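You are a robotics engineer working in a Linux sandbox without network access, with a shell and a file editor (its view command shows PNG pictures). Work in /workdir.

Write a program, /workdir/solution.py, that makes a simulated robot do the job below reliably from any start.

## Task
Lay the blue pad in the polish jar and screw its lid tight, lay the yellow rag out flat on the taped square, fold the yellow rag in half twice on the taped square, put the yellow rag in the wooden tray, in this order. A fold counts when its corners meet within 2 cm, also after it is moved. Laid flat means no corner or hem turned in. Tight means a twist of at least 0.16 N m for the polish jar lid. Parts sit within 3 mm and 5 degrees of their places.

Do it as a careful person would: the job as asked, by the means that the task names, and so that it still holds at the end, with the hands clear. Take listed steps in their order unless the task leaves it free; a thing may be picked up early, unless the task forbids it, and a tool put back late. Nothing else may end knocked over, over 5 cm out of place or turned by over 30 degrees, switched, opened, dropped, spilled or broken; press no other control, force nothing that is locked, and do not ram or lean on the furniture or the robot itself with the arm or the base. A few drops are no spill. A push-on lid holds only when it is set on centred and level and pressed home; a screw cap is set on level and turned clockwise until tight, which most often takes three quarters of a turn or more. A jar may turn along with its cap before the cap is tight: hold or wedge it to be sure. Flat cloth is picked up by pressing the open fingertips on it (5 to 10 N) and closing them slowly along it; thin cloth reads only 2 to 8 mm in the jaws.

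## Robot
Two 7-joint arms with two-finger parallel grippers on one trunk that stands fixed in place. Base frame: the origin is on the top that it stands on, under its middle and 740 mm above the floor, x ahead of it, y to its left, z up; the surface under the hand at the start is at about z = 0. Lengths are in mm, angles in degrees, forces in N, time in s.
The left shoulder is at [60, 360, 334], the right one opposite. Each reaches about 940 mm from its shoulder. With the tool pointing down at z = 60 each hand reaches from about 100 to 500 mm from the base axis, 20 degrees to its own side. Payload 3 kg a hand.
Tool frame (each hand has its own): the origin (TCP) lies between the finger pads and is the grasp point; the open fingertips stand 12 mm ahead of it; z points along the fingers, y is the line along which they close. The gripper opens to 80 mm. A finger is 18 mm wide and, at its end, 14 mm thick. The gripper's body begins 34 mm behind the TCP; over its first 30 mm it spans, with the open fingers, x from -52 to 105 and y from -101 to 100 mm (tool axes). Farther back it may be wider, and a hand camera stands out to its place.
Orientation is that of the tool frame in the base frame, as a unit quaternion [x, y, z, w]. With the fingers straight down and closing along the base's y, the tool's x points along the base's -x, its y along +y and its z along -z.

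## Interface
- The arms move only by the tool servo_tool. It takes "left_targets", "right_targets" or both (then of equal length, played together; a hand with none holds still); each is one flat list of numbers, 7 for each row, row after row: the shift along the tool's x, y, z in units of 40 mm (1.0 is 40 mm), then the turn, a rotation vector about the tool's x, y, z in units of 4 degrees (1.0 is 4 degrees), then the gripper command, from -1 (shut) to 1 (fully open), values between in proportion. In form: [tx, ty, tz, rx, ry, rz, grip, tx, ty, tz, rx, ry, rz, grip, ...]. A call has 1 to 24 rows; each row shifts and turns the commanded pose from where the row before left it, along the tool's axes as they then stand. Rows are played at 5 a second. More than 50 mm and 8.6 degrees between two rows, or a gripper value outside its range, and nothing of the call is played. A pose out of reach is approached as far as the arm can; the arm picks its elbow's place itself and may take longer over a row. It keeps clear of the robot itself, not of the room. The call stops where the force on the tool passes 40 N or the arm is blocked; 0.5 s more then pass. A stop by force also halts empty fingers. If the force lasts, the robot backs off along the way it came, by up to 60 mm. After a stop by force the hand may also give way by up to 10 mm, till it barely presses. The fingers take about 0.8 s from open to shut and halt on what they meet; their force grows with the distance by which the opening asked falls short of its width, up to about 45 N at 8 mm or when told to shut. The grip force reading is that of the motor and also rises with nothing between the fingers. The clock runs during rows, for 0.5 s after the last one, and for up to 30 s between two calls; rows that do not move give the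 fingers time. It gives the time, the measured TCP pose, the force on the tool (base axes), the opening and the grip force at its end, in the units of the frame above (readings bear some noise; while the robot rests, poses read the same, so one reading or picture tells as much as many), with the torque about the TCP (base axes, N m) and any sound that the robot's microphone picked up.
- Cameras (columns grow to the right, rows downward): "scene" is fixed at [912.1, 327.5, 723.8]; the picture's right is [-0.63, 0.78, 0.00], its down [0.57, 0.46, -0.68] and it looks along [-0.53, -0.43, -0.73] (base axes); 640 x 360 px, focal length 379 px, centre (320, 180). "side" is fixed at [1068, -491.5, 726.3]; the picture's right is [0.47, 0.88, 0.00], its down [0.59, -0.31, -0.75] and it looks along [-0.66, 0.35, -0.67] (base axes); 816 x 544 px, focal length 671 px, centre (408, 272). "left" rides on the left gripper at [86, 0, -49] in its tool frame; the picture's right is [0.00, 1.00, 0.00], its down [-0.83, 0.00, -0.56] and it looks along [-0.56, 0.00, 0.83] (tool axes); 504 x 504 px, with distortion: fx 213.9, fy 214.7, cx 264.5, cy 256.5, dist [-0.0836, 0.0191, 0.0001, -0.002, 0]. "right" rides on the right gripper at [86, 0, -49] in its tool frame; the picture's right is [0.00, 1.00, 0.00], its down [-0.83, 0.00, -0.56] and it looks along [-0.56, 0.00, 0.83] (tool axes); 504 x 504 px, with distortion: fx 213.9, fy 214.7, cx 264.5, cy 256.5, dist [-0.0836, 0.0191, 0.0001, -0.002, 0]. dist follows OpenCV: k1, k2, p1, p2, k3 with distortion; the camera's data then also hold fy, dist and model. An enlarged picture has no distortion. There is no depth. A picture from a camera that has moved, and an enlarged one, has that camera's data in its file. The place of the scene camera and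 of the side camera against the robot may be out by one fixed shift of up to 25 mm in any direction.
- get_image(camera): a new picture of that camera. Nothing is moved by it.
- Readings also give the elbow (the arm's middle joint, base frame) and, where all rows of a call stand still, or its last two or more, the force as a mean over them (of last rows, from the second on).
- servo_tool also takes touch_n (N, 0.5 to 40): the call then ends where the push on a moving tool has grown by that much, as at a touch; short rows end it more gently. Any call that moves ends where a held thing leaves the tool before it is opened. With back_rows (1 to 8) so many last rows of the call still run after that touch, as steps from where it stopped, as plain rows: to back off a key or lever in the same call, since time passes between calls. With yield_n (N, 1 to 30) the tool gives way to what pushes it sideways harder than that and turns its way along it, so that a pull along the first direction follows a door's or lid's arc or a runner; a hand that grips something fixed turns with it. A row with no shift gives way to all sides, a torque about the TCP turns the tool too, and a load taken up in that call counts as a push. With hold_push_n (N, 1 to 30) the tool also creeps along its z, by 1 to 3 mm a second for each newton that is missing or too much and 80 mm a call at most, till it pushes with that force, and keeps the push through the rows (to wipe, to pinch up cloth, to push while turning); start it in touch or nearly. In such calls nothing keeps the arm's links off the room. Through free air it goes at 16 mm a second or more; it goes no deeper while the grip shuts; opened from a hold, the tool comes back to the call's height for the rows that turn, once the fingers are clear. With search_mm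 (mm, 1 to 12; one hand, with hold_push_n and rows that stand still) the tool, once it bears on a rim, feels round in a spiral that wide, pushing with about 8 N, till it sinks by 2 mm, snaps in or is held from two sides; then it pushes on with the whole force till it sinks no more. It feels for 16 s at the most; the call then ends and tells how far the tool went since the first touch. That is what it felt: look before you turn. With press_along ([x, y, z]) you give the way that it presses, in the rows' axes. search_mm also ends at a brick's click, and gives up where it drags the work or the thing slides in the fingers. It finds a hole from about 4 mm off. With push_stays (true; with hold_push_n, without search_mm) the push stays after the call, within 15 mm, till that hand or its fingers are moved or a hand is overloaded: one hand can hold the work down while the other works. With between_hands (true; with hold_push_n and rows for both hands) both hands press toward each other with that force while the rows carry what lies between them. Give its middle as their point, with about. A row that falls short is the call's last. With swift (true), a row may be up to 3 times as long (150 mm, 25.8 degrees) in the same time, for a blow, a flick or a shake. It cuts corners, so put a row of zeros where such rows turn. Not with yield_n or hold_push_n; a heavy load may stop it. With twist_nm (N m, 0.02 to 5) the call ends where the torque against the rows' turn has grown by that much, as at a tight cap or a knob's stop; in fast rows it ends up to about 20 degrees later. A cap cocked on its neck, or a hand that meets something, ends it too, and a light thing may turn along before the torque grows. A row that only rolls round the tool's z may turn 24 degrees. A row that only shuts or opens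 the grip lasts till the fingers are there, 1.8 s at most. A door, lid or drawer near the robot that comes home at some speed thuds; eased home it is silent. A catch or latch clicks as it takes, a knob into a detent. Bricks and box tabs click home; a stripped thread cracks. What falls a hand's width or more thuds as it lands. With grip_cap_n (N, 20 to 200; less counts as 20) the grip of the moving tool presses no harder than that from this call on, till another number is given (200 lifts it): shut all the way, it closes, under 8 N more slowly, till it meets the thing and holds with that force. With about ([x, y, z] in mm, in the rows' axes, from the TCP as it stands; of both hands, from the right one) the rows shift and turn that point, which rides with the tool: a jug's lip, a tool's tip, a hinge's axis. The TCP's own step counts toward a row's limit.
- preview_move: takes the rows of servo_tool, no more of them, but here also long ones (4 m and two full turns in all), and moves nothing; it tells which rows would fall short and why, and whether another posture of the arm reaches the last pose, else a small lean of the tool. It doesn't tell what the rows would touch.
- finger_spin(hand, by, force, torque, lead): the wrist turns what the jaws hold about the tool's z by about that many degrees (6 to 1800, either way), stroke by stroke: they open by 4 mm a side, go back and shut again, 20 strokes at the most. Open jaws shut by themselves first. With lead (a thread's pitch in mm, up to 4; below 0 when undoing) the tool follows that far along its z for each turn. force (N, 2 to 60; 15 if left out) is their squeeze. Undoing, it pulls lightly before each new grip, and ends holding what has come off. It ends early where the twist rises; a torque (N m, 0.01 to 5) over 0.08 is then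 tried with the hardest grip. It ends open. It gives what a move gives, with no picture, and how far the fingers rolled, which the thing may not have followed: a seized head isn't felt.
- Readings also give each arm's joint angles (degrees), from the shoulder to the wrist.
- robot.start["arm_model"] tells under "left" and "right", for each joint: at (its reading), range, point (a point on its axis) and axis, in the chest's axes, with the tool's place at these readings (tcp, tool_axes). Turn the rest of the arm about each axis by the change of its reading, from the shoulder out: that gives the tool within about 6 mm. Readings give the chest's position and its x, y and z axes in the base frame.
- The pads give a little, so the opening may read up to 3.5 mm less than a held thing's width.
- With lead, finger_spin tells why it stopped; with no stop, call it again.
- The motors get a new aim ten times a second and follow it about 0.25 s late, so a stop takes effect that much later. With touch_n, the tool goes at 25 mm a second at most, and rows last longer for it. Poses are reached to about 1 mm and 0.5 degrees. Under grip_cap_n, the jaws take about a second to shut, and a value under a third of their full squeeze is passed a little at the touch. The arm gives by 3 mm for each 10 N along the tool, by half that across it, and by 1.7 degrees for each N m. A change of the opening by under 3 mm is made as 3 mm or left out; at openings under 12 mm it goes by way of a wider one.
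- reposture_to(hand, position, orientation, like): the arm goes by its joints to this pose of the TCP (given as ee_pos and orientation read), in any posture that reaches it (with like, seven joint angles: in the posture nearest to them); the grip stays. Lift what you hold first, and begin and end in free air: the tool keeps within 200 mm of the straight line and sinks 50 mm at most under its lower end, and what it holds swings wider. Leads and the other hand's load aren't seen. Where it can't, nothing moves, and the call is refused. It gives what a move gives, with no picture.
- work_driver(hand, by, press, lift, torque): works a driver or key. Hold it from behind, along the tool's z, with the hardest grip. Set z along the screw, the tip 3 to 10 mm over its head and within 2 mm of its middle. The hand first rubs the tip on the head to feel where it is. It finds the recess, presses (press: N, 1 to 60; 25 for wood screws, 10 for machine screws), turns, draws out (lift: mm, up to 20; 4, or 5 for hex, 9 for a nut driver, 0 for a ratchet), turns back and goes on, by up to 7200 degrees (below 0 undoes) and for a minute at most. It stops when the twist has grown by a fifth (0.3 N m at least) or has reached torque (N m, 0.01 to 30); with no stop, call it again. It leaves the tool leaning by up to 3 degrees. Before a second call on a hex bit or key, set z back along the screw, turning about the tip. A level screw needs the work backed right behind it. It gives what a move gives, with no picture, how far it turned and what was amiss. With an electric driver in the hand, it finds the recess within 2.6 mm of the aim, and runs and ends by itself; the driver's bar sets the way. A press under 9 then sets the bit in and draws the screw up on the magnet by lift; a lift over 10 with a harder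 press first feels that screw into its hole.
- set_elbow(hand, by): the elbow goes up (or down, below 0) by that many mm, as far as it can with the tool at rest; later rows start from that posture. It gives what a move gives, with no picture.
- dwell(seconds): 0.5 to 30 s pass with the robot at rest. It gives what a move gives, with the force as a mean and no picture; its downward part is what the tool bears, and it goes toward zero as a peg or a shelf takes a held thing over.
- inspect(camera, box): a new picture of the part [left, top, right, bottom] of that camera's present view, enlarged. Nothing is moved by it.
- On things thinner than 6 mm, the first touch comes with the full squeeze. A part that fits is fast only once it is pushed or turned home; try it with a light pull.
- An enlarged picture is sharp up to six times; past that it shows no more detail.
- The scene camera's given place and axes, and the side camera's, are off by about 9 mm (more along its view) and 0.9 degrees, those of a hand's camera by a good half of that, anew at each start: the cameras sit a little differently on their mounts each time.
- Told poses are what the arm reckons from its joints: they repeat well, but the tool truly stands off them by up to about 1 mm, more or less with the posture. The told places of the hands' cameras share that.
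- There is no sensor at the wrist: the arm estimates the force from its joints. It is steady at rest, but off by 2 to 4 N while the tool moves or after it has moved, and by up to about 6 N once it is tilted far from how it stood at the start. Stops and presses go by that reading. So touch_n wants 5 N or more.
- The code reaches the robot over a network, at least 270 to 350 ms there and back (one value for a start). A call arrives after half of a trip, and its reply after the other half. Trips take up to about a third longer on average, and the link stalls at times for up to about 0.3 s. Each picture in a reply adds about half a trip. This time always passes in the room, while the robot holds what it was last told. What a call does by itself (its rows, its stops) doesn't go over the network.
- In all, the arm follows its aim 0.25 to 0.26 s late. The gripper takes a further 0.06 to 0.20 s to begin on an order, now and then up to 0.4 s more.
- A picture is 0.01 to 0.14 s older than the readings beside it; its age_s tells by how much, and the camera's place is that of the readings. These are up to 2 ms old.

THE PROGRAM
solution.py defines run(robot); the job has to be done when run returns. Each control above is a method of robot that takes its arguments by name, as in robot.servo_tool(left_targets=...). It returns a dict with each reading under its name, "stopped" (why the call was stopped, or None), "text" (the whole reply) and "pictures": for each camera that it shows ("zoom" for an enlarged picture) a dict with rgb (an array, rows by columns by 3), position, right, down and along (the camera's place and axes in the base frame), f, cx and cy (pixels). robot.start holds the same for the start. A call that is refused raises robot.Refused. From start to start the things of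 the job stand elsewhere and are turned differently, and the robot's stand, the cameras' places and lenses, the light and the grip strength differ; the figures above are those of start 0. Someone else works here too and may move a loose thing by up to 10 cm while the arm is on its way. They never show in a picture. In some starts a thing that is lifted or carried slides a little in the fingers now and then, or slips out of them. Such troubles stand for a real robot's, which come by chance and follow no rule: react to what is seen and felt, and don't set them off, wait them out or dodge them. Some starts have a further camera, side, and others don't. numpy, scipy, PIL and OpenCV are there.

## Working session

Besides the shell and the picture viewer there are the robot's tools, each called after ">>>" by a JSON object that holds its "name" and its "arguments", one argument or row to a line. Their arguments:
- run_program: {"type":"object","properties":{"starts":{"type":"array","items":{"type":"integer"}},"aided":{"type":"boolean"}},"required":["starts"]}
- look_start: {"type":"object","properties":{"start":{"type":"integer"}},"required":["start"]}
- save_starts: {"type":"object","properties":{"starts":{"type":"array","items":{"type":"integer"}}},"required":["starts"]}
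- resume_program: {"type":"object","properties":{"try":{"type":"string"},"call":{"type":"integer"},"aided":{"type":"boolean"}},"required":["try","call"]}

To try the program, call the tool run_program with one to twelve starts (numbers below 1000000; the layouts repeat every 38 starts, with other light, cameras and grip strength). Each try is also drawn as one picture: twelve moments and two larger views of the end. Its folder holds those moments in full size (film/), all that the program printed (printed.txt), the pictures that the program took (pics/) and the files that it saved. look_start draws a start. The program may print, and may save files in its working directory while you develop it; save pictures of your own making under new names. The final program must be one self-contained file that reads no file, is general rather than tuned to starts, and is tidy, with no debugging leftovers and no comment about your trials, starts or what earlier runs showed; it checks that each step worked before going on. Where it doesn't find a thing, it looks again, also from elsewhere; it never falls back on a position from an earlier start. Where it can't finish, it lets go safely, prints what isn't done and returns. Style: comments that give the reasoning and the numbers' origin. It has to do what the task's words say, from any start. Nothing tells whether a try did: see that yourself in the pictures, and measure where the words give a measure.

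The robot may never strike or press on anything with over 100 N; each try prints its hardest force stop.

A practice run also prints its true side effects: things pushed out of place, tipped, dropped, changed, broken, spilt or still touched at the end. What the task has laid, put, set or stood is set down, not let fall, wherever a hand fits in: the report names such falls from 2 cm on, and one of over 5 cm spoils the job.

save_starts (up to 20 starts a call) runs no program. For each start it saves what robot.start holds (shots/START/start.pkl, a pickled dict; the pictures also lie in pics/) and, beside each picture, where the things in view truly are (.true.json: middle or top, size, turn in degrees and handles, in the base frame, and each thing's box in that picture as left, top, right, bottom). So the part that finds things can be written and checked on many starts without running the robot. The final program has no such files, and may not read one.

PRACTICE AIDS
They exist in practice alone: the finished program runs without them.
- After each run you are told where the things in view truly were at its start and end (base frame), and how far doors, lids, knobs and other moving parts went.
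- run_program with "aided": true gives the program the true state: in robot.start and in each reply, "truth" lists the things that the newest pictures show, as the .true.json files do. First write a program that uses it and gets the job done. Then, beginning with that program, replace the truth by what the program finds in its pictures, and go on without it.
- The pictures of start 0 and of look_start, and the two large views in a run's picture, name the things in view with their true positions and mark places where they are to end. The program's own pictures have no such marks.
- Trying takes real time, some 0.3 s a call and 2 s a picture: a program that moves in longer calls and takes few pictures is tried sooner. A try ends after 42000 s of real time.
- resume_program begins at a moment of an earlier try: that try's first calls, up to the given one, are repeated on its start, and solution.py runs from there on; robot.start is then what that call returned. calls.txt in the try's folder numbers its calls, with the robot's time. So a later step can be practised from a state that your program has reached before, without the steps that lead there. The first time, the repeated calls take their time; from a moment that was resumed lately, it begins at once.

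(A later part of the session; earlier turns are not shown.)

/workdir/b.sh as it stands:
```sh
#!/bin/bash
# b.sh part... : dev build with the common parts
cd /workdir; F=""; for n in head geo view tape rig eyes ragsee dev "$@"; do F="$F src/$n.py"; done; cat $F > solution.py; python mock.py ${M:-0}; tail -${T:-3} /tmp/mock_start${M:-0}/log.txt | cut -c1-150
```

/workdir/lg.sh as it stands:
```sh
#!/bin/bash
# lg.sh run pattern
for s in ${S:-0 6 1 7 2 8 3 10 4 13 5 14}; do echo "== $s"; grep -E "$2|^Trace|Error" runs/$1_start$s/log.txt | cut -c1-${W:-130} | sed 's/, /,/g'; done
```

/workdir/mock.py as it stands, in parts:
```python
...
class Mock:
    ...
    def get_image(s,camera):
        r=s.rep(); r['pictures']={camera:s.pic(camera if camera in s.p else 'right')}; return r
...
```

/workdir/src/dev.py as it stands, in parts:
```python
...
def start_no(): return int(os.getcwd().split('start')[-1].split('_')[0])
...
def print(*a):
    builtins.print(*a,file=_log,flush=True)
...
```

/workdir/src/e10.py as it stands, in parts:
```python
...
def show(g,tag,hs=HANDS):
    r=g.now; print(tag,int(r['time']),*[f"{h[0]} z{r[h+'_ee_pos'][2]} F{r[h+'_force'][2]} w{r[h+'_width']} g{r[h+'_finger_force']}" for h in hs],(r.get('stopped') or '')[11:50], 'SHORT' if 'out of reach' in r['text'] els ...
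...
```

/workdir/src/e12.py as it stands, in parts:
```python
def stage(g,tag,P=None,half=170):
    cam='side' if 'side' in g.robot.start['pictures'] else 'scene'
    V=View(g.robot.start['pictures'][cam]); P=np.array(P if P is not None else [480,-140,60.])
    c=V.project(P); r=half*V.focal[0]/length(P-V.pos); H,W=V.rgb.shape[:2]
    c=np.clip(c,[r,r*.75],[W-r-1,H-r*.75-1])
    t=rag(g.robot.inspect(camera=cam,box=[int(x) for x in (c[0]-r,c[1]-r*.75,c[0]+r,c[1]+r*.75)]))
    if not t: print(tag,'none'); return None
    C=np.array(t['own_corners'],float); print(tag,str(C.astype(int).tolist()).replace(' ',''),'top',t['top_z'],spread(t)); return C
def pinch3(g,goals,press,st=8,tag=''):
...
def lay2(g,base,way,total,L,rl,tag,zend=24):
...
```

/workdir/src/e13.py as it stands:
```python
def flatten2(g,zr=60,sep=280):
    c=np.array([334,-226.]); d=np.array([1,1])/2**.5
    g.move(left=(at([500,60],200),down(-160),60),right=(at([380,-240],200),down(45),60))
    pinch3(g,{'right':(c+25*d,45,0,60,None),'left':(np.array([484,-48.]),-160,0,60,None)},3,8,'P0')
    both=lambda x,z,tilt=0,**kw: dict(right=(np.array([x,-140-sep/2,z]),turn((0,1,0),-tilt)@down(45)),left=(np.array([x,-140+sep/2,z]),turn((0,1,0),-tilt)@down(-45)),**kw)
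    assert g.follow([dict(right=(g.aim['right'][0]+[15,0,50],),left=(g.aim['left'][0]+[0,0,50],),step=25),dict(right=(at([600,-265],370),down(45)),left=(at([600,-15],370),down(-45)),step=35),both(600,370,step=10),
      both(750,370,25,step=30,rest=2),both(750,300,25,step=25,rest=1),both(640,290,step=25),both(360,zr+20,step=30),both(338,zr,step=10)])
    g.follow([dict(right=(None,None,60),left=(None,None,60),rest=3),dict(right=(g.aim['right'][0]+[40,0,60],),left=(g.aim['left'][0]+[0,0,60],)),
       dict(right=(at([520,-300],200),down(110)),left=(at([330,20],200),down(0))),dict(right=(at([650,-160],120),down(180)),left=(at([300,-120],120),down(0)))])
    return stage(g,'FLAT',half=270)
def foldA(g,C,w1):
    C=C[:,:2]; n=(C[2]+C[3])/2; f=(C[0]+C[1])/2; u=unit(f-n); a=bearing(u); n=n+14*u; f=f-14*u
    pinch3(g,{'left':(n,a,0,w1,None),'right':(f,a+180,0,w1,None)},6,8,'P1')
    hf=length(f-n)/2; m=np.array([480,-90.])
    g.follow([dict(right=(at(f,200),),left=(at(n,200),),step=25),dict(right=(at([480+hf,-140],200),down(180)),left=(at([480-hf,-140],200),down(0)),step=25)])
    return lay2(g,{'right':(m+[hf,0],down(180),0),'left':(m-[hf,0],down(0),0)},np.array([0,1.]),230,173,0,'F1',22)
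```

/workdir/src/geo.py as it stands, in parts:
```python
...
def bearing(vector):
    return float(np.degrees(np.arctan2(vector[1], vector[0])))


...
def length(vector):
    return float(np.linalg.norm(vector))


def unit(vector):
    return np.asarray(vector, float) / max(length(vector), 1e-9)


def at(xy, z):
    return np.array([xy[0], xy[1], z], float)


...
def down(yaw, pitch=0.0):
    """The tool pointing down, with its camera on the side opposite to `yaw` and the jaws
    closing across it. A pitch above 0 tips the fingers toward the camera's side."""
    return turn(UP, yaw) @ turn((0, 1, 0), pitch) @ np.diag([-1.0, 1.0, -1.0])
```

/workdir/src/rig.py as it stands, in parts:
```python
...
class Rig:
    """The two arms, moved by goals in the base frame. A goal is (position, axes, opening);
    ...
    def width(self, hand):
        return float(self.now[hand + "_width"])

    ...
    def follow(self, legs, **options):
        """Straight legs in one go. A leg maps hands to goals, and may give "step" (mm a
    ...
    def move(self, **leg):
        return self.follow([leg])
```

View /tmp/a.png

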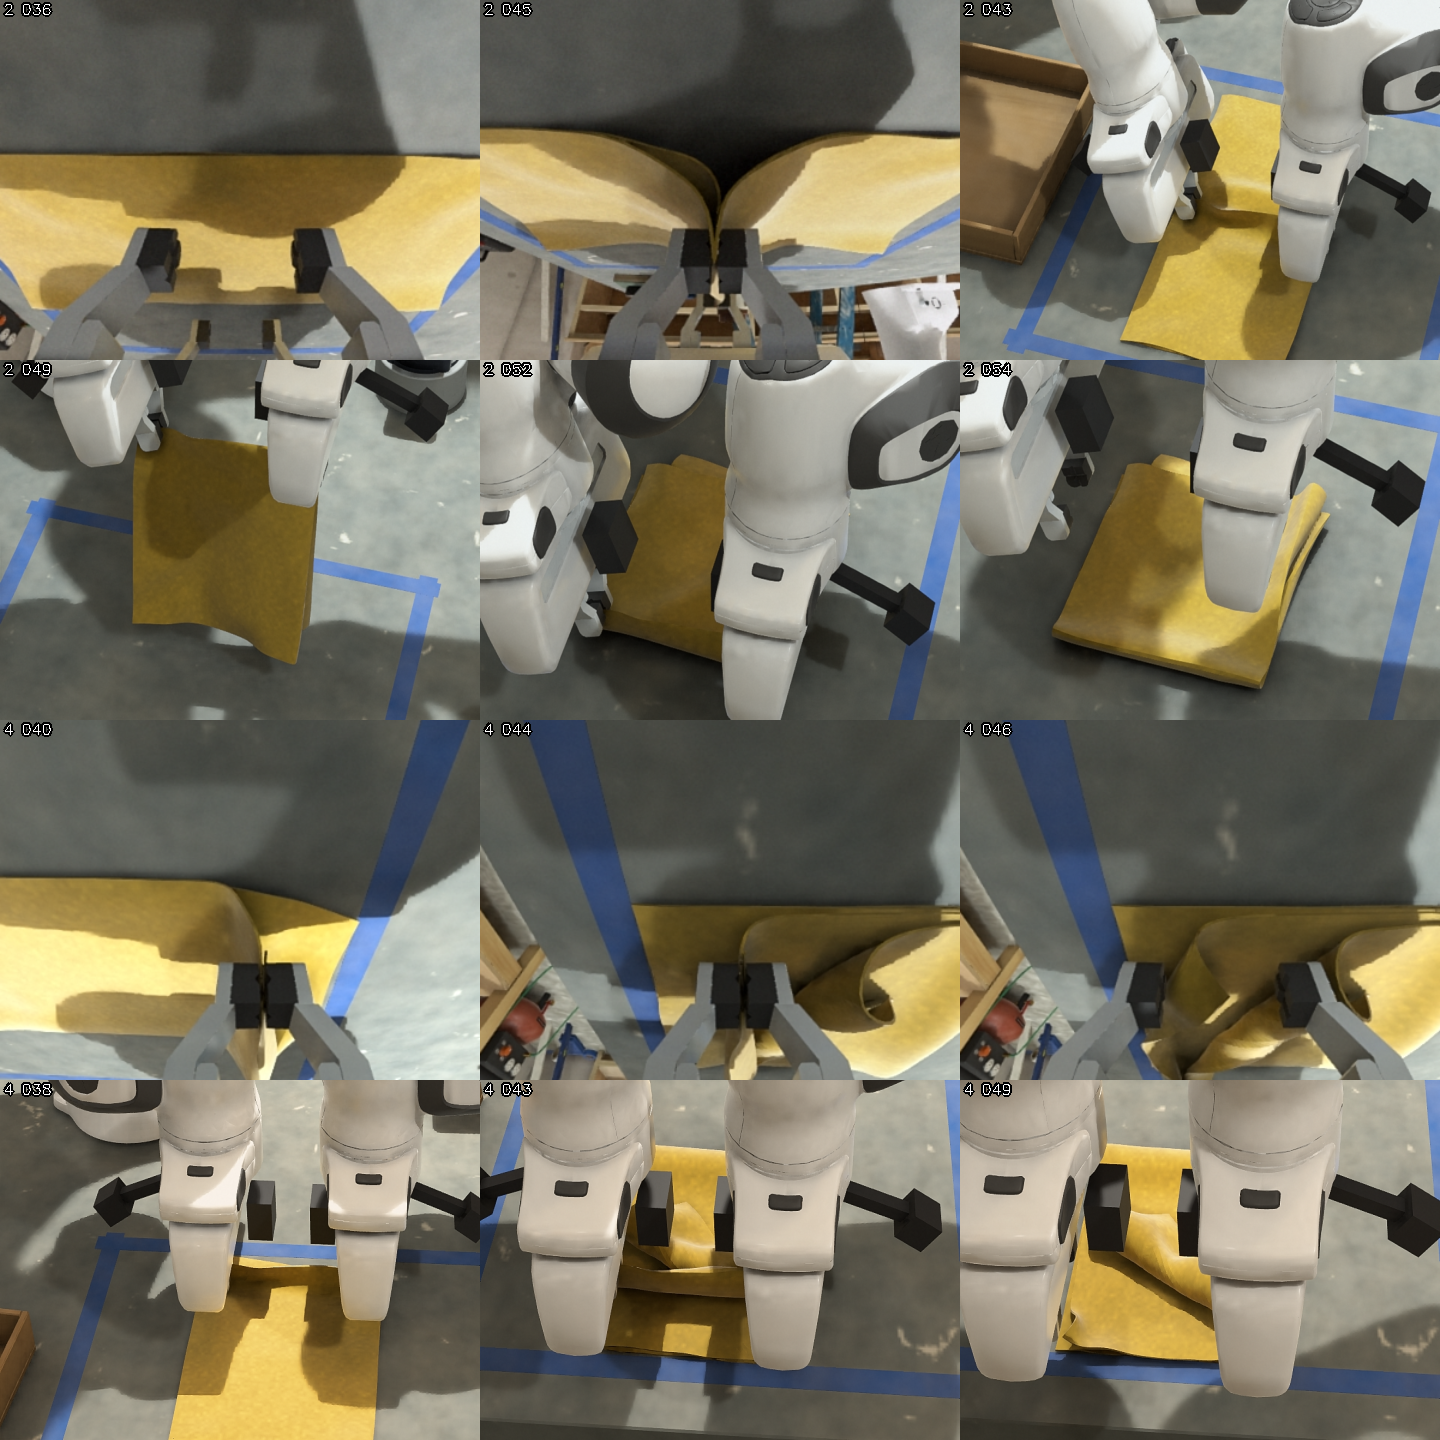

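```bash
cd /workdir; tail -5 runs/021_start0/calls.txt | cut -c1-200; python - <<'E'
import re
s=open('src/e13.py').read()
s=s.replace("""    pinch3(g,{'right':(c+25*d,45,0,60,None),'left':(np.array([484,-48.]),-160,0,60,None)},3,8,'P0')
""","""    pinch4(g,{'right':(c+25*d,45,0,60,None),'left':(np.array([484,-48.]),-160,0,60,None)},4,8,'P0')
""").replace("pinch3(g,{'left':(n,a","pinch4(g,{'left':(n,a")
s+='''
def pinch4(g,goals,press,st,tag):
    P={}
    for k in range(3):
        P.update(pinch3(g,goals,press,st,tag))
        for j in range(3):
            if g.follow([{h:(P[h][0]+[0,0,5],P[h][1],0) for h in goals}|{'step':2.5}]): break
            show(g,'   STOP up')
        goals={h:x for h,x in goals.items() if g.width(h)<1.7}
        if not goals: break
        press+=1.5
    return P
'''
open('src/e13.py','w').write(s)
E
cat > src/m14.py <<'E'
def main(robot):
    g=Rig(robot); s=start_no()
    k=[0,1,2,3,4,5,6,7,8,10,13,14].index(s); V='ABCD'[k%4]
    print('VAR',V)
    C=foldA(g,flatten2(g),40)[:,:2]
    if max(length(C[0]-C[1]),length(C[2]-C[3]))>30: return
    u=unit(C[0]+C[1]-C[2]-C[3]); v=np.array([-u[1],u[0]]); a=bearing(v); mid=C.mean(0); top=(C[0]+C[3])/2; bot=(C[1]+C[2])/2
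    tilt=30 if V=='C' else 20; w={'A':42,'B':42,'C':44,'D':52}[V]; press=5 if V in 'AB' else 6
    g.follow([dict(right=(at([600,-300],200),down(90)),left=(at([380,60],200),down(-45))),dict(right=(at(mid-[0,30],90),down(a,-tilt),w),left=(at(mid+v*200,90),down(a+180)))])
    cre=mid+v*153; hem=bot+v*3
    if V in 'AB':
        p=mid+v*(110 if V=='A' else 100); d=16 if V=='A' else 22
        g.follow([dict(left=(at(p,40),down(a+180),44 if V=='A' else 80)),dict(left=(at(p,20),),step=10),dict(left=(at(p,13.5),),step=1.5),dict(left=(at(p+v*d,13.5),),step=3,rest=1)]); show(g,' drag')
        if V=='B': g.follow([dict(left=(at(p+v*d,40),),step=10)])
        g.follow([dict(right=(at(bot,50),))]); robot.get_image(camera='right'); stage(g,'EXP',at(hem,20),230)
    if V=='A':
        P=pinch3(g,{'right':(hem,a,tilt,w,None)},press,3.2,'P2'); g.follow([dict(left=(at(p+v*d,50),),step=10)])
        P.update(pinch3(g,{'left':(cre,a+180,0,44,None)},5,3.2,'P2'))
    else: P=pinch3(g,{'right':(hem,a,tilt,w,None),'left':(cre+(v*4 if V=='B' else 0),a+180,0,w,None)},press,3.2,'P2')
    stage(g,'P2',at(hem,20),230)
    leg=lambda dz,w,**k:dict({h:(p+[0,0,dz],R,w) for h,(p,R) in P.items()},**k)
    g.follow([leg(36,0,step=12,rest=1)]); robot.get_image(camera='right'); robot.get_image(camera='left')
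    hf=length(P['left'][0][:2]-P['right'][0][:2])/2; m=np.array([570,-110.]); Rr=down(90,-tilt); dz=P['right'][0][2]-P['left'][0][2]
    g.follow([leg(200,0,step=25),dict(right=(at([440,-110-hf],215+dz),Rr),left=(at([440,-110+hf],215),down(-90)),step=25)])
    lay2(g,{'right':(m-[0,hf],Rr,dz),'left':(m+[0,hf],down(-90),0)},np.array([1.,0]),260,175+(80-w)/2,0,'F2',26)
    g.move(right=(at([400,-260],120),down(45,10),80),left=(at([500,100],200),)); robot.get_image(camera='right')
E
for m in 0 1 2; do M=$m T=1 ./b.sh e10 e12 e13 m14; done
```

```text
1 5.1 s servo_tool
2 7.6 s servo_tool
3 9.9 s servo_tool
4 23.6 s servo_tool
5 24.6 s servo_tool
mock ok 47 calls 92 s
F2 free [[660,-200,1],[660,-195,1],[300,-195,1],[300,-200,1]] top 62.0 [5, 5, 360, 360, 360, 360]
mock ok 44 calls 85 s
F2 free [[660,-200,1],[660,-195,1],[300,-195,1],[300,-200,1]] top 62.0 [5, 5, 360, 360, 360, 360]
mock ok 39 calls 79 s
F2 free [[660,-200,1],[660,-195,1],[300,-195,1],[300,-200,1]] top 62.0 [5, 5, 360, 360, 360, 360]
```

>>> {"name": "run_program", "arguments": {
  "starts": [0,1,2,3,4,5,6,7,8,10,13,14],
  "aided": true
}}

```text
start 0: the program ran to its end; ended at 125 s after 47 calls; force stops 0; side effects: none; picture: runs/022_start0/film.png
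truly, at the start (base frame, mm): polish jar middle [467.0, 188.0, 38.0], turned 161.0 degrees; blue polish pad middle [542.0, 163.0, 20.0], turned 161.0 degrees; polish jar lid middle [649.0, 168.0, 16.0], turned 90.0 degrees; yellow rag middle [472.0, -135.0, 19.0], its own corners [[579.0, -167.0, 1.0], [546.0, -86.0, 1.0], [496.0, -42.0, 24.0], [334.0, -226.0, 2.0]], 29% lying open; taped square top [480.0, -140.0, 0.0], turned 90.0 degrees; wooden tray top [545.0, -499.0, 6.0], turned 83.0 degrees; polish board middle [542.0, 163.0, 6.0], turned 161.0 degrees; wooden tray middle [545.0, -499.0, 20.0], turned 83.0 degrees
truly, at the end (base frame, mm): polish jar middle [467.0, 188.0, 38.0], turned 161.0 degrees; blue polish pad middle [542.0, 163.0, 20.0], turned 161.0 degrees; polish jar lid middle [649.0, 168.0, 16.0], turned 90.0 degrees; yellow rag middle [480.0, -67.0, 8.0], its own corners [[444.0, -136.0, 1.0], [402.0, -96.0, 1.0], [394.0, -98.0, 1.0], [363.0, -94.0, 7.0]], 25% lying open; taped square top [480.0, -140.0, 0.0], turned 90.0 degrees; wooden tray top [545.0, -499.0, 6.0], turned 83.0 degrees; polish board middle [542.0, 163.0, 6.0], turned 161.0 degrees; wooden tray middle [545.0, -499.0, 20.0], turned 83.0 degrees

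start 1: the program ran to its end; ended at 111 s after 43 calls; force stops 0; side effects: none; picture: runs/022_start1/film.png
truly, at the start (base frame, mm): polish jar middle [427.0, 193.0, 38.0], turned 164.0 degrees; blue polish pad middle [635.0, 179.0, 15.0], turned 50.0 degrees; polish jar lid middle [605.0, 108.0, 15.0], turned 114.0 degrees; yellow rag middle [472.0, -135.0, 19.0], its own corners [[579.0, -167.0, 1.0], [546.0, -86.0, 1.0], [496.0, -42.0, 24.0], [334.0, -226.0, 2.0]], 29% lying open; taped square top [480.0, -140.0, 0.0], turned 90.0 degrees; wooden tray top [479.0, -508.0, 6.0], turned 102.0 degrees; polish board middle [504.0, 171.0, 6.0], turned 164.0 degrees; wooden tray middle [479.0, -508.0, 20.0], turned 102.0 degrees
truly, at the end (base frame, mm): polish jar middle [427.0, 193.0, 38.0], turned 164.0 degrees; blue polish pad middle [635.0, 179.0, 15.0], turned 50.0 degrees; polish jar lid middle [605.0, 108.0, 15.0], turned 114.0 degrees; yellow rag middle [481.0, -67.0, 8.0], its own corners [[415.0, -131.0, 4.0], [414.0, -90.0, 1.0], [373.0, -95.0, 1.0], [378.0, -105.0, 1.0]], 24% lying open; taped square top [480.0, -140.0, 0.0], turned 90.0 degrees; wooden tray top [479.0, -508.0, 6.0], turned 102.0 degrees; polish board middle [504.0, 171.0, 6.0], turned 164.0 degrees; wooden tray middle [479.0, -508.0, 20.0], turned 102.0 degrees

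start 2: the program ran to its end; ended at 99 s after 40 calls; force stops 0; side effects: none; picture: runs/022_start2/film.png
truly, at the start (base frame, mm): polish jar middle [461.0, 175.0, 38.0], turned 174.0 degrees; blue polish pad middle [541.0, 166.0, 20.0], turned 174.0 degrees; polish jar lid middle [622.0, 178.0, 19.0], turned -51.0 degrees; yellow rag middle [472.0, -135.0, 19.0], its own corners [[579.0, -167.0, 1.0], [546.0, -86.0, 1.0], [496.0, -42.0, 24.0], [334.0, -226.0, 2.0]], 29% lying open; taped square top [480.0, -140.0, 0.0], turned 90.0 degrees; wooden tray top [473.0, -491.0, 6.0], turned 90.0 degrees; polish board middle [541.0, 166.0, 6.0], turned 174.0 degrees; wooden tray middle [473.0, -491.0, 20.0], turned 90.0 degrees
truly, at the end (base frame, mm): polish jar middle [461.0, 175.0, 38.0], turned 174.0 degrees; blue polish pad middle [541.0, 166.0, 20.0], turned 174.0 degrees; polish jar lid middle [622.0, 178.0, 19.0], turned -51.0 degrees; yellow rag middle [483.0, -90.0, 11.0], its own corners [[411.0, -187.0, 1.0], [428.0, -88.0, 1.0], [421.0, -95.0, 1.0], [399.0, -186.0, 3.0]], 28% lying open; taped square top [480.0, -140.0, 0.0], turned 90.0 degrees; wooden tray top [473.0, -491.0, 6.0], turned 90.0 degrees; polish board middle [541.0, 166.0, 6.0], turned 174.0 degrees; wooden tray middle [473.0, -491.0, 20.0], turned 90.0 degrees

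start 3: the program ran to its end; ended at 116 s after 42 calls; force stops 1, the hardest at 40 N; side effects: none; picture: runs/022_start3/film.png
truly, at the start (base frame, mm): polish jar middle [451.0, 167.0, 38.0], turned 174.0 degrees; blue polish pad middle [530.0, 159.0, 20.0], turned 174.0 degrees; polish jar lid middle [632.0, 188.0, 16.0], turned -35.0 degrees; yellow rag middle [472.0, -135.0, 19.0], its own corners [[579.0, -167.0, 1.0], [546.0, -86.0, 1.0], [496.0, -42.0, 24.0], [334.0, -226.0, 2.0]], 29% lying open; taped square top [480.0, -140.0, 0.0], turned 90.0 degrees; wooden tray top [524.0, -503.0, 6.0], turned 92.0 degrees; polish board middle [530.0, 159.0, 6.0], turned 174.0 degrees; wooden tray middle [524.0, -503.0, 20.0], turned 92.0 degrees
truly, at the end (base frame, mm): polish jar middle [451.0, 167.0, 38.0], turned 174.0 degrees; blue polish pad middle [530.0, 159.0, 20.0], turned 174.0 degrees; polish jar lid middle [632.0, 188.0, 16.0], turned -35.0 degrees; yellow rag middle [484.0, -90.0, 11.0], its own corners [[414.0, -196.0, 1.0], [444.0, -84.0, 1.0], [400.0, -110.0, 1.0], [403.0, -185.0, 5.0]], 29% lying open; taped square top [480.0, -140.0, 0.0], turned 90.0 degrees; wooden tray top [524.0, -503.0, 6.0], turned 92.0 degrees; polish board middle [530.0, 159.0, 6.0], turned 174.0 degrees; wooden tray middle [524.0, -503.0, 20.0], turned 92.0 degrees

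start 4: the program ran to its end; ended at 116 s after 47 calls; force stops 0; side effects: none; picture: runs/022_start4/film.png
truly, at the start (base frame, mm): polish jar middle [424.0, 187.0, 38.0], turned 173.0 degrees; blue polish pad middle [504.0, 177.0, 20.0], turned 173.0 degrees; polish jar lid middle [605.0, 199.0, 17.0], turned -16.0 degrees; yellow rag middle [472.0, -135.0, 19.0], its own corners [[579.0, -167.0, 1.0], [546.0, -86.0, 1.0], [496.0, -42.0, 24.0], [334.0, -226.0, 2.0]], 29% lying open; taped square top [480.0, -140.0, 0.0], turned 90.0 degrees; wooden tray top [534.0, -507.0, 6.0], turned 85.0 degrees; polish board middle [504.0, 177.0, 6.0], turned 173.0 degrees; wooden tray middle [534.0, -507.0, 20.0], turned 85.0 degrees
truly, at the end (base frame, mm): polish jar middle [424.0, 187.0, 38.0], turned 173.0 degrees; blue polish pad middle [504.0, 177.0, 20.0], turned 173.0 degrees; polish jar lid middle [605.0, 199.0, 17.0], turned -16.0 degrees; yellow rag middle [480.0, -71.0, 12.0], its own corners [[427.0, -135.0, 1.0], [395.0, -131.0, 1.0], [366.0, -104.0, 1.0], [375.0, -118.0, 4.0]], 24% lying open; taped square top [480.0, -140.0, 0.0], turned 90.0 degrees; wooden tray top [534.0, -507.0, 6.0], turned 85.0 degrees; polish board middle [504.0, 177.0, 6.0], turned 173.0 degrees; wooden tray middle [534.0, -507.0, 20.0], turned 85.0 degrees

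start 5: the program ran to its end; ended at 140 s after 56 calls; force stops 1, the hardest at 40 N; side effects: none; picture: runs/022_start5/film.png
truly, at the start (base frame, mm): polish jar middle [460.0, 180.0, 38.0], turned 164.0 degrees; blue polish pad middle [537.0, 157.0, 20.0], turned 164.0 degrees; polish jar lid middle [650.0, 158.0, 15.0], turned -65.0 degrees; yellow rag middle [472.0, -135.0, 19.0], its own corners [[579.0, -167.0, 1.0], [546.0, -86.0, 1.0], [496.0, -42.0, 24.0], [334.0, -226.0, 2.0]], 29% lying open; taped square top [480.0, -140.0, 0.0], turned 90.0 degrees; wooden tray top [474.0, -490.0, 6.0], turned 93.0 degrees; polish board middle [537.0, 157.0, 6.0], turned 164.0 degrees; wooden tray middle [474.0, -490.0, 20.0], turned 93.0 degrees
truly, at the end (base frame, mm): polish jar middle [460.0, 180.0, 38.0], turned 164.0 degrees; blue polish pad middle [537.0, 157.0, 20.0], turned 164.0 degrees; polish jar lid middle [650.0, 158.0, 15.0], turned -65.0 degrees; yellow rag middle [460.0, -41.0, 11.0], its own corners [[371.0, -58.0, 1.0], [421.0, -29.0, 1.0], [323.0, -30.0, 1.0], [361.0, -54.0, 6.0]], 25% lying open; taped square top [480.0, -140.0, 0.0], turned 90.0 degrees; wooden tray top [474.0, -490.0, 6.0], turned 93.0 degrees; polish board middle [537.0, 157.0, 6.0], turned 164.0 degrees; wooden tray middle [474.0, -490.0, 20.0], turned 93.0 degrees

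start 6: the program ran to its end; ended at 110 s after 39 calls; force stops 0; side effects: none; picture: runs/022_start6/film.png
truly, at the start (base frame, mm): polish jar middle [465.0, 148.0, 38.0], turned -163.0 degrees; blue polish pad middle [541.0, 171.0, 20.0], turned -163.0 degrees; polish jar lid middle [646.0, 196.0, 19.0], turned 62.0 degrees; yellow rag middle [472.0, -135.0, 19.0], its own corners [[579.0, -167.0, 1.0], [546.0, -86.0, 1.0], [496.0, -42.0, 24.0], [334.0, -226.0, 2.0]], 29% lying open; taped square top [480.0, -140.0, 0.0], turned 90.0 degrees; wooden tray top [526.0, -499.0, 6.0], turned 98.0 degrees; polish board middle [541.0, 171.0, 6.0], turned -163.0 degrees; wooden tray middle [526.0, -499.0, 20.0], turned 98.0 degrees
truly, at the end (base frame, mm): polish jar middle [465.0, 148.0, 38.0], turned -163.0 degrees; blue polish pad middle [541.0, 171.0, 20.0], turned -163.0 degrees; polish jar lid middle [646.0, 196.0, 19.0], turned 62.0 degrees; yellow rag middle [479.0, -90.0, 11.0], its own corners [[446.0, -190.0, 1.0], [424.0, -72.0, 1.0], [370.0, -88.0, 14.0], [403.0, -196.0, 1.0]], 28% lying open; taped square top [480.0, -140.0, 0.0], turned 90.0 degrees; wooden tray top [526.0, -499.0, 6.0], turned 98.0 degrees; polish board middle [541.0, 171.0, 6.0], turned -163.0 degrees; wooden tray middle [526.0, -499.0, 20.0], turned 98.0 degrees

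start 7: the program ran to its end; ended at 109 s after 39 calls; force stops 0; side effects: none; picture: runs/022_start7/film.png
truly, at the start (base frame, mm): polish jar middle [433.0, 179.0, 38.0], turned 180.0 degrees; blue polish pad middle [513.0, 178.0, 20.0], turned 180.0 degrees; polish jar lid middle [633.0, 178.0, 18.0], turned -163.0 degrees; yellow rag middle [472.0, -135.0, 19.0], its own corners [[579.0, -167.0, 1.0], [546.0, -86.0, 1.0], [496.0, -42.0, 24.0], [334.0, -226.0, 2.0]], 29% lying open; taped square top [480.0, -140.0, 0.0], turned 90.0 degrees; wooden tray top [570.0, -493.0, 6.0], turned 87.0 degrees; polish board middle [513.0, 178.0, 6.0], turned 180.0 degrees; wooden tray middle [570.0, -493.0, 20.0], turned 87.0 degrees
truly, at the end (base frame, mm): polish jar middle [433.0, 179.0, 38.0], turned 180.0 degrees; blue polish pad middle [513.0, 178.0, 20.0], turned 180.0 degrees; polish jar lid middle [633.0, 178.0, 18.0], turned -163.0 degrees; yellow rag middle [483.0, -94.0, 9.0], its own corners [[408.0, -194.0, 1.0], [375.0, -109.0, 1.0], [361.0, -115.0, 1.0], [404.0, -183.0, 5.0]], 30% lying open; taped square top [480.0, -140.0, 0.0], turned 90.0 degrees; wooden tray top [570.0, -493.0, 6.0], turned 87.0 degrees; polish board middle [513.0, 178.0, 6.0], turned 180.0 degrees; wooden tray middle [570.0, -493.0, 20.0], turned 87.0 degrees

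start 8: the program ran to its end; ended at 93 s after 34 calls; force stops 1, the hardest at 40 N; side effects: none; picture: runs/022_start8/film.png
truly, at the start (base frame, mm): polish jar middle [427.0, 191.0, 38.0], turned 173.0 degrees; blue polish pad middle [506.0, 181.0, 20.0], turned 173.0 degrees; polish jar lid middle [618.0, 124.0, 14.0], turned 142.0 degrees; yellow rag middle [472.0, -135.0, 19.0], its own corners [[579.0, -167.0, 1.0], [546.0, -86.0, 1.0], [496.0, -42.0, 24.0], [334.0, -226.0, 2.0]], 29% lying open; taped square top [480.0, -140.0, 0.0], turned 90.0 degrees; wooden tray top [561.0, -490.0, 6.0], turned 86.0 degrees; polish board middle [506.0, 181.0, 6.0], turned 173.0 degrees; wooden tray middle [561.0, -490.0, 20.0], turned 86.0 degrees
truly, at the end (base frame, mm): polish jar middle [427.0, 191.0, 38.0], turned 173.0 degrees; blue polish pad middle [506.0, 181.0, 20.0], turned 173.0 degrees; polish jar lid middle [618.0, 124.0, 14.0], turned 142.0 degrees; yellow rag middle [563.0, -189.0, 11.0], its own corners [[736.0, -205.0, 1.0], [680.0, -227.0, 1.0], [534.0, -47.0, 1.0], [408.0, -314.0, 2.0]], 47% lying open; taped square top [480.0, -140.0, 0.0], turned 90.0 degrees; wooden tray top [561.0, -490.0, 6.0], turned 86.0 degrees; polish board middle [506.0, 181.0, 6.0], turned 173.0 degrees; wooden tray middle [561.0, -490.0, 20.0], turned 86.0 degrees

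start 10: the program ran to its end; ended at 111 s after 44 calls; force stops 0; side effects: none; picture: runs/022_start10/film.png
truly, at the start (base frame, mm): polish jar middle [503.0, 168.0, 38.0], turned -175.0 degrees; blue polish pad middle [583.0, 175.0, 20.0], turned -175.0 degrees; polish jar lid middle [662.0, 182.0, 19.0], turned -175.0 degrees; yellow rag middle [472.0, -135.0, 19.0], its own corners [[579.0, -167.0, 1.0], [546.0, -86.0, 1.0], [496.0, -42.0, 24.0], [334.0, -226.0, 2.0]], 29% lying open; taped square top [480.0, -140.0, 0.0], turned 90.0 degrees; wooden tray top [567.0, -492.0, 6.0], turned 91.0 degrees; polish board middle [583.0, 175.0, 6.0], turned -175.0 degrees; wooden tray middle [567.0, -492.0, 20.0], turned 91.0 degrees
truly, at the end (base frame, mm): polish jar middle [503.0, 168.0, 38.0], turned -175.0 degrees; blue polish pad middle [583.0, 175.0, 20.0], turned -175.0 degrees; polish jar lid middle [662.0, 182.0, 19.0], turned -175.0 degrees; yellow rag middle [466.0, -44.0, 13.0], its own corners [[426.0, -66.0, 2.0], [452.0, -63.0, 1.0], [337.0, -11.0, 1.0], [369.0, -66.0, 7.0]], 26% lying open; taped square top [480.0, -140.0, 0.0], turned 90.0 degrees; wooden tray top [567.0, -492.0, 6.0], turned 91.0 degrees; polish board middle [583.0, 175.0, 6.0], turned -175.0 degrees; wooden tray middle [567.0, -492.0, 20.0], turned 91.0 degrees

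start 13: the program ran to its end; ended at 109 s after 42 calls; force stops 1, the hardest at 40 N; side effects: none; picture: runs/022_start13/film.png
truly, at the start (base frame, mm): polish jar middle [629.0, 94.0, 33.0], turned 82.0 degrees; blue polish pad middle [534.0, 183.0, 20.0], turned 163.0 degrees; polish jar lid middle [662.0, 181.0, 14.0], turned -101.0 degrees; yellow rag middle [472.0, -135.0, 19.0], its own corners [[579.0, -167.0, 1.0], [546.0, -86.0, 1.0], [496.0, -42.0, 24.0], [334.0, -226.0, 2.0]], 29% lying open; taped square top [480.0, -140.0, 0.0], turned 90.0 degrees; wooden tray top [498.0, -505.0, 6.0], turned 80.0 degrees; polish board middle [534.0, 183.0, 6.0], turned 163.0 degrees; wooden tray middle [498.0, -505.0, 20.0], turned 80.0 degrees
truly, at the end (base frame, mm): polish jar middle [629.0, 94.0, 33.0], turned 82.0 degrees; blue polish pad middle [534.0, 183.0, 20.0], turned 163.0 degrees; polish jar lid middle [662.0, 181.0, 14.0], turned -101.0 degrees; yellow rag middle [481.0, -89.0, 8.0], its own corners [[428.0, -186.0, 1.0], [413.0, -87.0, 1.0], [361.0, -99.0, 1.0], [407.0, -180.0, 24.0]], 29% lying open; taped square top [480.0, -140.0, 0.0], turned 90.0 degrees; wooden tray top [498.0, -505.0, 6.0], turned 80.0 degrees; polish board middle [534.0, 183.0, 6.0], turned 163.0 degrees; wooden tray middle [498.0, -505.0, 20.0], turned 80.0 degrees

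start 14: the program ran to its end; ended at 109 s after 42 calls; force stops 1, the hardest at 40 N; side effects: none; picture: runs/022_start14/film.png
truly, at the start (base frame, mm): polish jar middle [446.0, 176.0, 38.0], turned 172.0 degrees; blue polish pad middle [526.0, 166.0, 20.0], turned 172.0 degrees; polish jar lid middle [610.0, 171.0, 19.0], turned 82.0 degrees; yellow rag middle [472.0, -135.0, 19.0], its own corners [[579.0, -167.0, 1.0], [546.0, -86.0, 1.0], [496.0, -42.0, 24.0], [334.0, -226.0, 2.0]], 29% lying open; taped square top [480.0, -140.0, 0.0], turned 90.0 degrees; wooden tray top [477.0, -493.0, 6.0], turned 93.0 degrees; polish board middle [526.0, 166.0, 6.0], turned 172.0 degrees; wooden tray middle [477.0, -493.0, 20.0], turned 93.0 degrees
truly, at the end (base frame, mm): polish jar middle [446.0, 176.0, 38.0], turned 172.0 degrees; blue polish pad middle [526.0, 166.0, 20.0], turned 172.0 degrees; polish jar lid middle [610.0, 171.0, 19.0], turned 82.0 degrees; yellow rag middle [482.0, -89.0, 7.0], its own corners [[413.0, -195.0, 1.0], [451.0, -63.0, 1.0], [355.0, -80.0, 6.0], [407.0, -197.0, 6.0]], 31% lying open; taped square top [480.0, -140.0, 0.0], turned 90.0 degrees; wooden tray top [477.0, -493.0, 6.0], turned 93.0 degrees; polish board middle [526.0, 166.0, 6.0], turned 172.0 degrees; wooden tray middle [477.0, -493.0, 20.0], turned 93.0 degrees
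```

```bash
cd /workdir; S="0 4 8 1 5 10 2 6 13 3 7 14" ./lg.sh 022 "^(VAR|EXP|P2 |F1 free|F2 (hang|free))|P2 held|STOP|drag"
```

```text
== 0
VAR A
F1 free [[674,-240,3],[667,-234,1],[294,-235,1],[297,-241,5]] top 13.0 [9,8,377,373,380,370]
 drag 81 l z14.7 F4.3 w44.4 g0.0 r z90.8 F0.9 w41.8 g0.2  
EXP [[669,-233,3],[662,-227,1],[299,-227,1],[302,-232,6]] top 12.0 [9,8,367,363,370,360]
   P2 held r w0.0
   P2 held l w3.8
P2 [[653,-231,3],[646,-225,1],[299,-204,1],[301,-210,5]] top 24.0 [9,7,353,348,355,345]
F2 hang [[425,-117,1],[430,-103,2],[432,-101,1],[412,-95,1]] top 218.0 [15,21,26,3,17,20]
F2 free [[444,-136,1],[402,-96,1],[394,-98,1],[363,-94,7]] top 25.0 [58,32,91,8,63,40]
== 4
VAR A
F1 free [[672,-241,3],[666,-235,1],[292,-233,1],[295,-241,4]] top 13.0 [9,9,377,374,380,371]
 drag 69 l z14.6 F3.8 w44.5 g0.0 r z90.8 F0.5 w42.5 g0.1  
EXP [[667,-231,3],[661,-225,1],[297,-222,1],[300,-230,4]] top 11.0 [9,9,367,364,370,361]
   P2 held r w0.0
   P2 held l w3.7
P2 [[665,-211,3],[659,-207,1],[302,-205,1],[304,-212,4]] top 21.0 [7,8,361,357,363,355]
F2 hang [[394,-91,1],[395,-84,1],[373,-52,1],[345,-74,1]] top 219.0 [7,36,52,39,44,51]
F2 free [[427,-135,1],[395,-131,1],[366,-104,1],[375,-118,4]] top 36.0 [32,17,55,40,68,24]
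== 8
VAR A
   STOP 17 l z14.7 F0.0 w3.4 g10.2 r z14.4 F0.9 w2.8 g6.4 row 3 (right hand): the force on the to 
F1 free [[736,-205,1],[680,-227,1],[534,-47,1],[408,-314,2]] top 55.0 [60,295,346,232,256,286]
== 1
VAR B
F1 free [[672,-242,3],[664,-236,1],[293,-234,1],[295,-241,4]] top 14.0 [10,8,377,371,379,369]
 drag 77 l z14.5 F2.9 w80.0 g0.1 r z91.0 F1.9 w41.6 g0.1  
EXP [[667,-227,3],[660,-221,1],[296,-217,1],[298,-224,6]] top 13.0 [9,9,369,364,371,362]
   P2 held r w0.0 l w4.8
P2 [[664,-210,3],[656,-206,1],[298,-196,1],[299,-202,4]] top 20.0 [9,7,365,358,366,357]
F2 hang [[409,-111,1],[417,-102,1],[413,-104,1],[393,-96,1]] top 220.0 [12,22,22,4,8,25]
F2 free [[415,-131,4],[414,-90,1],[373,-95,1],[378,-105,1]] top 40.0 [41,11,45,41,55,39]
== 5
VAR B
   STOP 11 l z14.6 F3.4 w52.1 g0.1 r z13.8 F6.1 w50.1 g0.1 row 1 (right hand): the force on the to 
   STOP up 66 l z19.2 F1.8 w0.0 g22.7 r z18.6 F-1.2 w2.5 g32.8 row 4 (left hand): the held thing left  
F1 free [[664,-241,3],[672,-230,1],[299,-249,1],[288,-222,1]] top 17.0 [14,29,376,373,365,384]
 drag 103 l z15.0 F5.6 w80.1 g0.1 r z90.5 F0.1 w42.6 g0.0  
EXP [[659,-227,3],[667,-217,1],[303,-235,1],[291,-208,2]] top 17.0 [13,30,368,364,356,376]
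   P2 held r w0.0 l w2.5
P2 [[658,-208,3],[667,-200,1],[297,-211,1],[291,-174,4]] top 20.0 [12,38,369,370,361,377]
F2 hang [[423,-74,3],[450,-34,1],[388,-89,1],[393,-62,3]] top 219.0 [48,28,32,83,38,64]
F2 free [[371,-58,1],[421,-29,1],[323,-30,1],[361,-54,6]] top 48.0 [58,45,12,98,56,65]
== 10
VAR B
F1 free [[673,-239,2],[665,-231,1],[291,-237,1],[296,-241,3]] top 14.0 [11,7,377,374,382,369]
 drag 74 l z14.8 F3.5 w80.0 g0.0 r z90.7 F0.0 w41.5 g0.1  
EXP [[666,-228,2],[659,-219,1],[295,-222,1],[300,-226,3]] top 13.0 [11,7,366,364,371,359]
   P2 held r w0.0 l w4.3
P2 [[663,-212,3],[657,-208,1],[293,-206,1],[298,-208,4]] top 19.0 [7,6,365,364,370,359]
F2 hang [[449,-44,3],[477,-47,1],[366,-57,1],[403,-64,2]] top 214.0 [28,38,50,111,84,76]
F2 free [[426,-66,2],[452,-63,1],[337,-11,1],[369,-66,7]] top 36.0 [26,64,57,126,105,83]
== 2
VAR C
F1 free [[674,-240,2],[667,-233,1],[293,-236,1],[297,-242,1]] top 13.0 [10,7,377,374,381,370]
   P2 held r w5.9 l w3.5
P2 [[639,-255,1],[657,-233,1],[306,-231,1],[312,-238,1]] top 20.0 [28,9,327,351,334,345]
F2 hang [[425,-190,31],[458,-98,1],[409,-110,1],[389,-191,30]] top 215.0 [102,88,36,50,87,119]
F2 free [[411,-187,1],[428,-88,1],[421,-95,1],[399,-186,3]] top 41.0 [100,94,12,10,93,102]
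== 6
VAR C
F1 free [[673,-239,2],[667,-231,1],[293,-234,1],[296,-241,4]] top 15.0 [10,8,377,374,380,371]
   P2 held r w1.9 l w4.3
P2 [[651,-241,3],[656,-228,1],[306,-230,1],[314,-240,3]] top 20.0 [14,13,337,350,345,342]
F2 hang [[422,-193,31],[456,-74,1],[418,-109,1],[389,-191,32]] top 216.0 [127,92,33,52,89,138]
F2 free [[446,-190,1],[424,-72,1],[370,-88,14],[403,-196,1]] top 39.0 [120,114,43,58,128,126]
== 13
VAR C
   STOP 11 l z14.1 F0.9 w52.0 g0.1 r z14.0 F4.5 w52.0 g0.1 row 1 (right hand): the force on the to 
F1 free [[674,-240,3],[667,-234,1],[293,-235,1],[297,-240,1]] top 14.0 [9,6,377,374,381,370]
   P2 held r w9.7 l w3.8
P2 [[650,-246,2],[656,-233,1],[303,-231,1],[310,-236,1]] top 18.0 [14,9,340,353,347,346]
F2 hang [[430,-191,30],[440,-105,1],[410,-127,1],[381,-195,55]] top 216.0 [91,92,55,37,73,120]
F2 free [[428,-186,1],[413,-87,1],[361,-99,1],[407,-180,24]] top 34.0 [100,96,32,53,110,96]
== 3
VAR D
F1 free [[673,-240,2],[667,-232,1],[294,-235,1],[296,-241,2]] top 13.0 [10,6,377,373,379,371]
   STOP 80 l z15.2 F2.4 w44.7 g0.1 r z17.9 F9.9 w44.4 g0.1 row 2 (right hand): the force on the to 
   P2 held r w2.4 l w3.3
P2 [[650,-246,3],[654,-232,1],[305,-235,1],[315,-246,3]] top 23.0 [15,15,335,349,345,339]
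F2 hang [[420,-191,29],[468,-85,1],[424,-103,1],[384,-193,33]] top 216.0 [120,104,36,48,92,141]
F2 free [[414,-196,1],[444,-84,1],[400,-110,1],[403,-185,5]] top 42.0 [116,75,16,51,87,109]
== 7
VAR D
F1 free [[672,-242,3],[665,-235,1],[293,-235,1],[296,-241,7]] top 15.0 [10,9,376,372,379,369]
   P2 held r w3.5 l w5.7
P2 [[649,-244,3],[652,-233,1],[306,-229,1],[315,-238,5]] top 24.0 [12,13,334,346,343,337]
F2 hang [[417,-194,29],[451,-118,1],[419,-135,1],[389,-195,35]] top 217.0 [88,75,29,36,65,105]
F2 free [[408,-194,1],[375,-109,1],[361,-115,1],[404,-183,5]] top 40.0 [91,81,12,15,92,80]
== 14
VAR D
   STOP 11 l z13.8 F-0.9 w52.2 g0.0 r z14.3 F1.2 w50.0 g0.1 row 1 (right hand): the force on the to 
F1 free [[672,-240,2],[666,-234,1],[292,-235,6],[295,-241,4]] top 14.0 [9,7,377,374,380,371]
   P2 held r w2.6 l w4.8
P2 [[647,-244,3],[653,-232,1],[309,-235,6],[316,-242,4]] top 24.0 [14,10,331,344,338,337]
F2 hang [[418,-197,31],[457,-75,1],[381,-108,1],[380,-194,33]] top 217.0 [132,92,38,83,101,145]
F2 free [[413,-195,1],[451,-63,1],[355,-80,6],[407,-197,6]] top 37.0 [137,128,8,98,129,141]
```

```bash
cd /workdir; sed -i "s/pinch4(g,{'right':(c+25\*d,45,0,60,None),/pinch4(g,{'right':(c+36*d,45,0,44,None),/" src/e13.py; cat > src/m15.py <<'E'
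def main(robot):
    g=Rig(robot); s=start_no()
    k=[0,1,2,3,4,5,6,7,8,10,13,14].index(s); d=(17,25)[k%2]; tilt=(20,10,0)[k//2%3]; w=42; press=4.5
    print('VAR d',d,'tilt',tilt)
    C=foldA(g,flatten2(g),40)[:,:2]
    if max(length(C[0]-C[1]),length(C[2]-C[3]))>30: return
    u=unit(C[0]+C[1]-C[2]-C[3]); v=np.array([-u[1],u[0]]); a=bearing(v); mid=C.mean(0); top=(C[0]+C[3])/2; bot=(C[1]+C[2])/2
    p=top+v*(34+26); wr=52
    g.follow([dict(right=(at([560,-230],90),down(a+90),wr),left=(at([380,60],200),down(-45))),dict(right=(at(p,40),),left=(at(mid+v*300,150),down(a+180))),dict(right=(at(p,19),),step=10),dict(right=(at(p,13.0),),step=1.2,rest=1)]); show(g,' drag')
    g.follow([dict(right=(at(p+v*x/2,13+0.06*(-1)**i),None,wr-x)) for i,x in enumerate(np.linspace(0,d,int(d/3.3)+1)[1:])]+[dict(right=(at(p+v*d/2,13),),rest=1)]); show(g,' drag')
    g.follow([dict(right=(at(p+v*d/2,60),),step=12),dict(right=(at(bot,50),down(a,-tilt),w))]); robot.get_image(camera='right'); C=stage(g,'EXP',at(bot,20),230)[:,:2]
    cre=mid+v*153; hem=bot+v*(3 if tilt else 9)
    g.move(left=(at(cre+v*20,80),down(a+180)))
    P=pinch3(g,{'right':(hem,a,tilt,w,None),'left':(cre,a+180,0,w,None)},press,3.2,'P2')
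    stage(g,'P2',at(hem,20),230)
    leg=lambda dz,w,**k:dict({h:(p+[0,0,dz],R,w) for h,(p,R) in P.items()},**k)
    g.follow([leg(36,0,step=12,rest=1)]); robot.get_image(camera='right'); robot.get_image(camera='left')
    hf=length(P['left'][0][:2]-P['right'][0][:2])/2; m=np.array([570,-110.]); Rr=down(90,-tilt); dz=P['right'][0][2]-P['left'][0][2]
    g.follow([leg(200,0,step=25),dict(right=(at([440,-110-hf],215+dz),Rr),left=(at([440,-110+hf],215),down(-90)),step=25)])
    lay2(g,{'right':(m-[0,hf],Rr,dz),'left':(m+[0,hf],down(-90),0)},np.array([1.,0]),260,175+(80-w)/2,0,'F2',26)
    g.move(right=(at([400,-260],120),down(45,10),80),left=(at([500,100],200),)); robot.get_image(camera='right')
E
for m in 0 5; do M=$m T=1 ./b.sh e10 e12 e13 m15; done
```

```text
mock ok 44 calls 87 s
F2 free [[660,-200,1],[660,-195,1],[300,-195,1],[300,-200,1]] top 62.0 [5, 5, 360, 360, 360, 360]
mock ok 44 calls 87 s
F2 free [[660,-200,1],[660,-195,1],[300,-195,1],[300,-200,1]] top 62.0 [5, 5, 360, 360, 360, 360]
```

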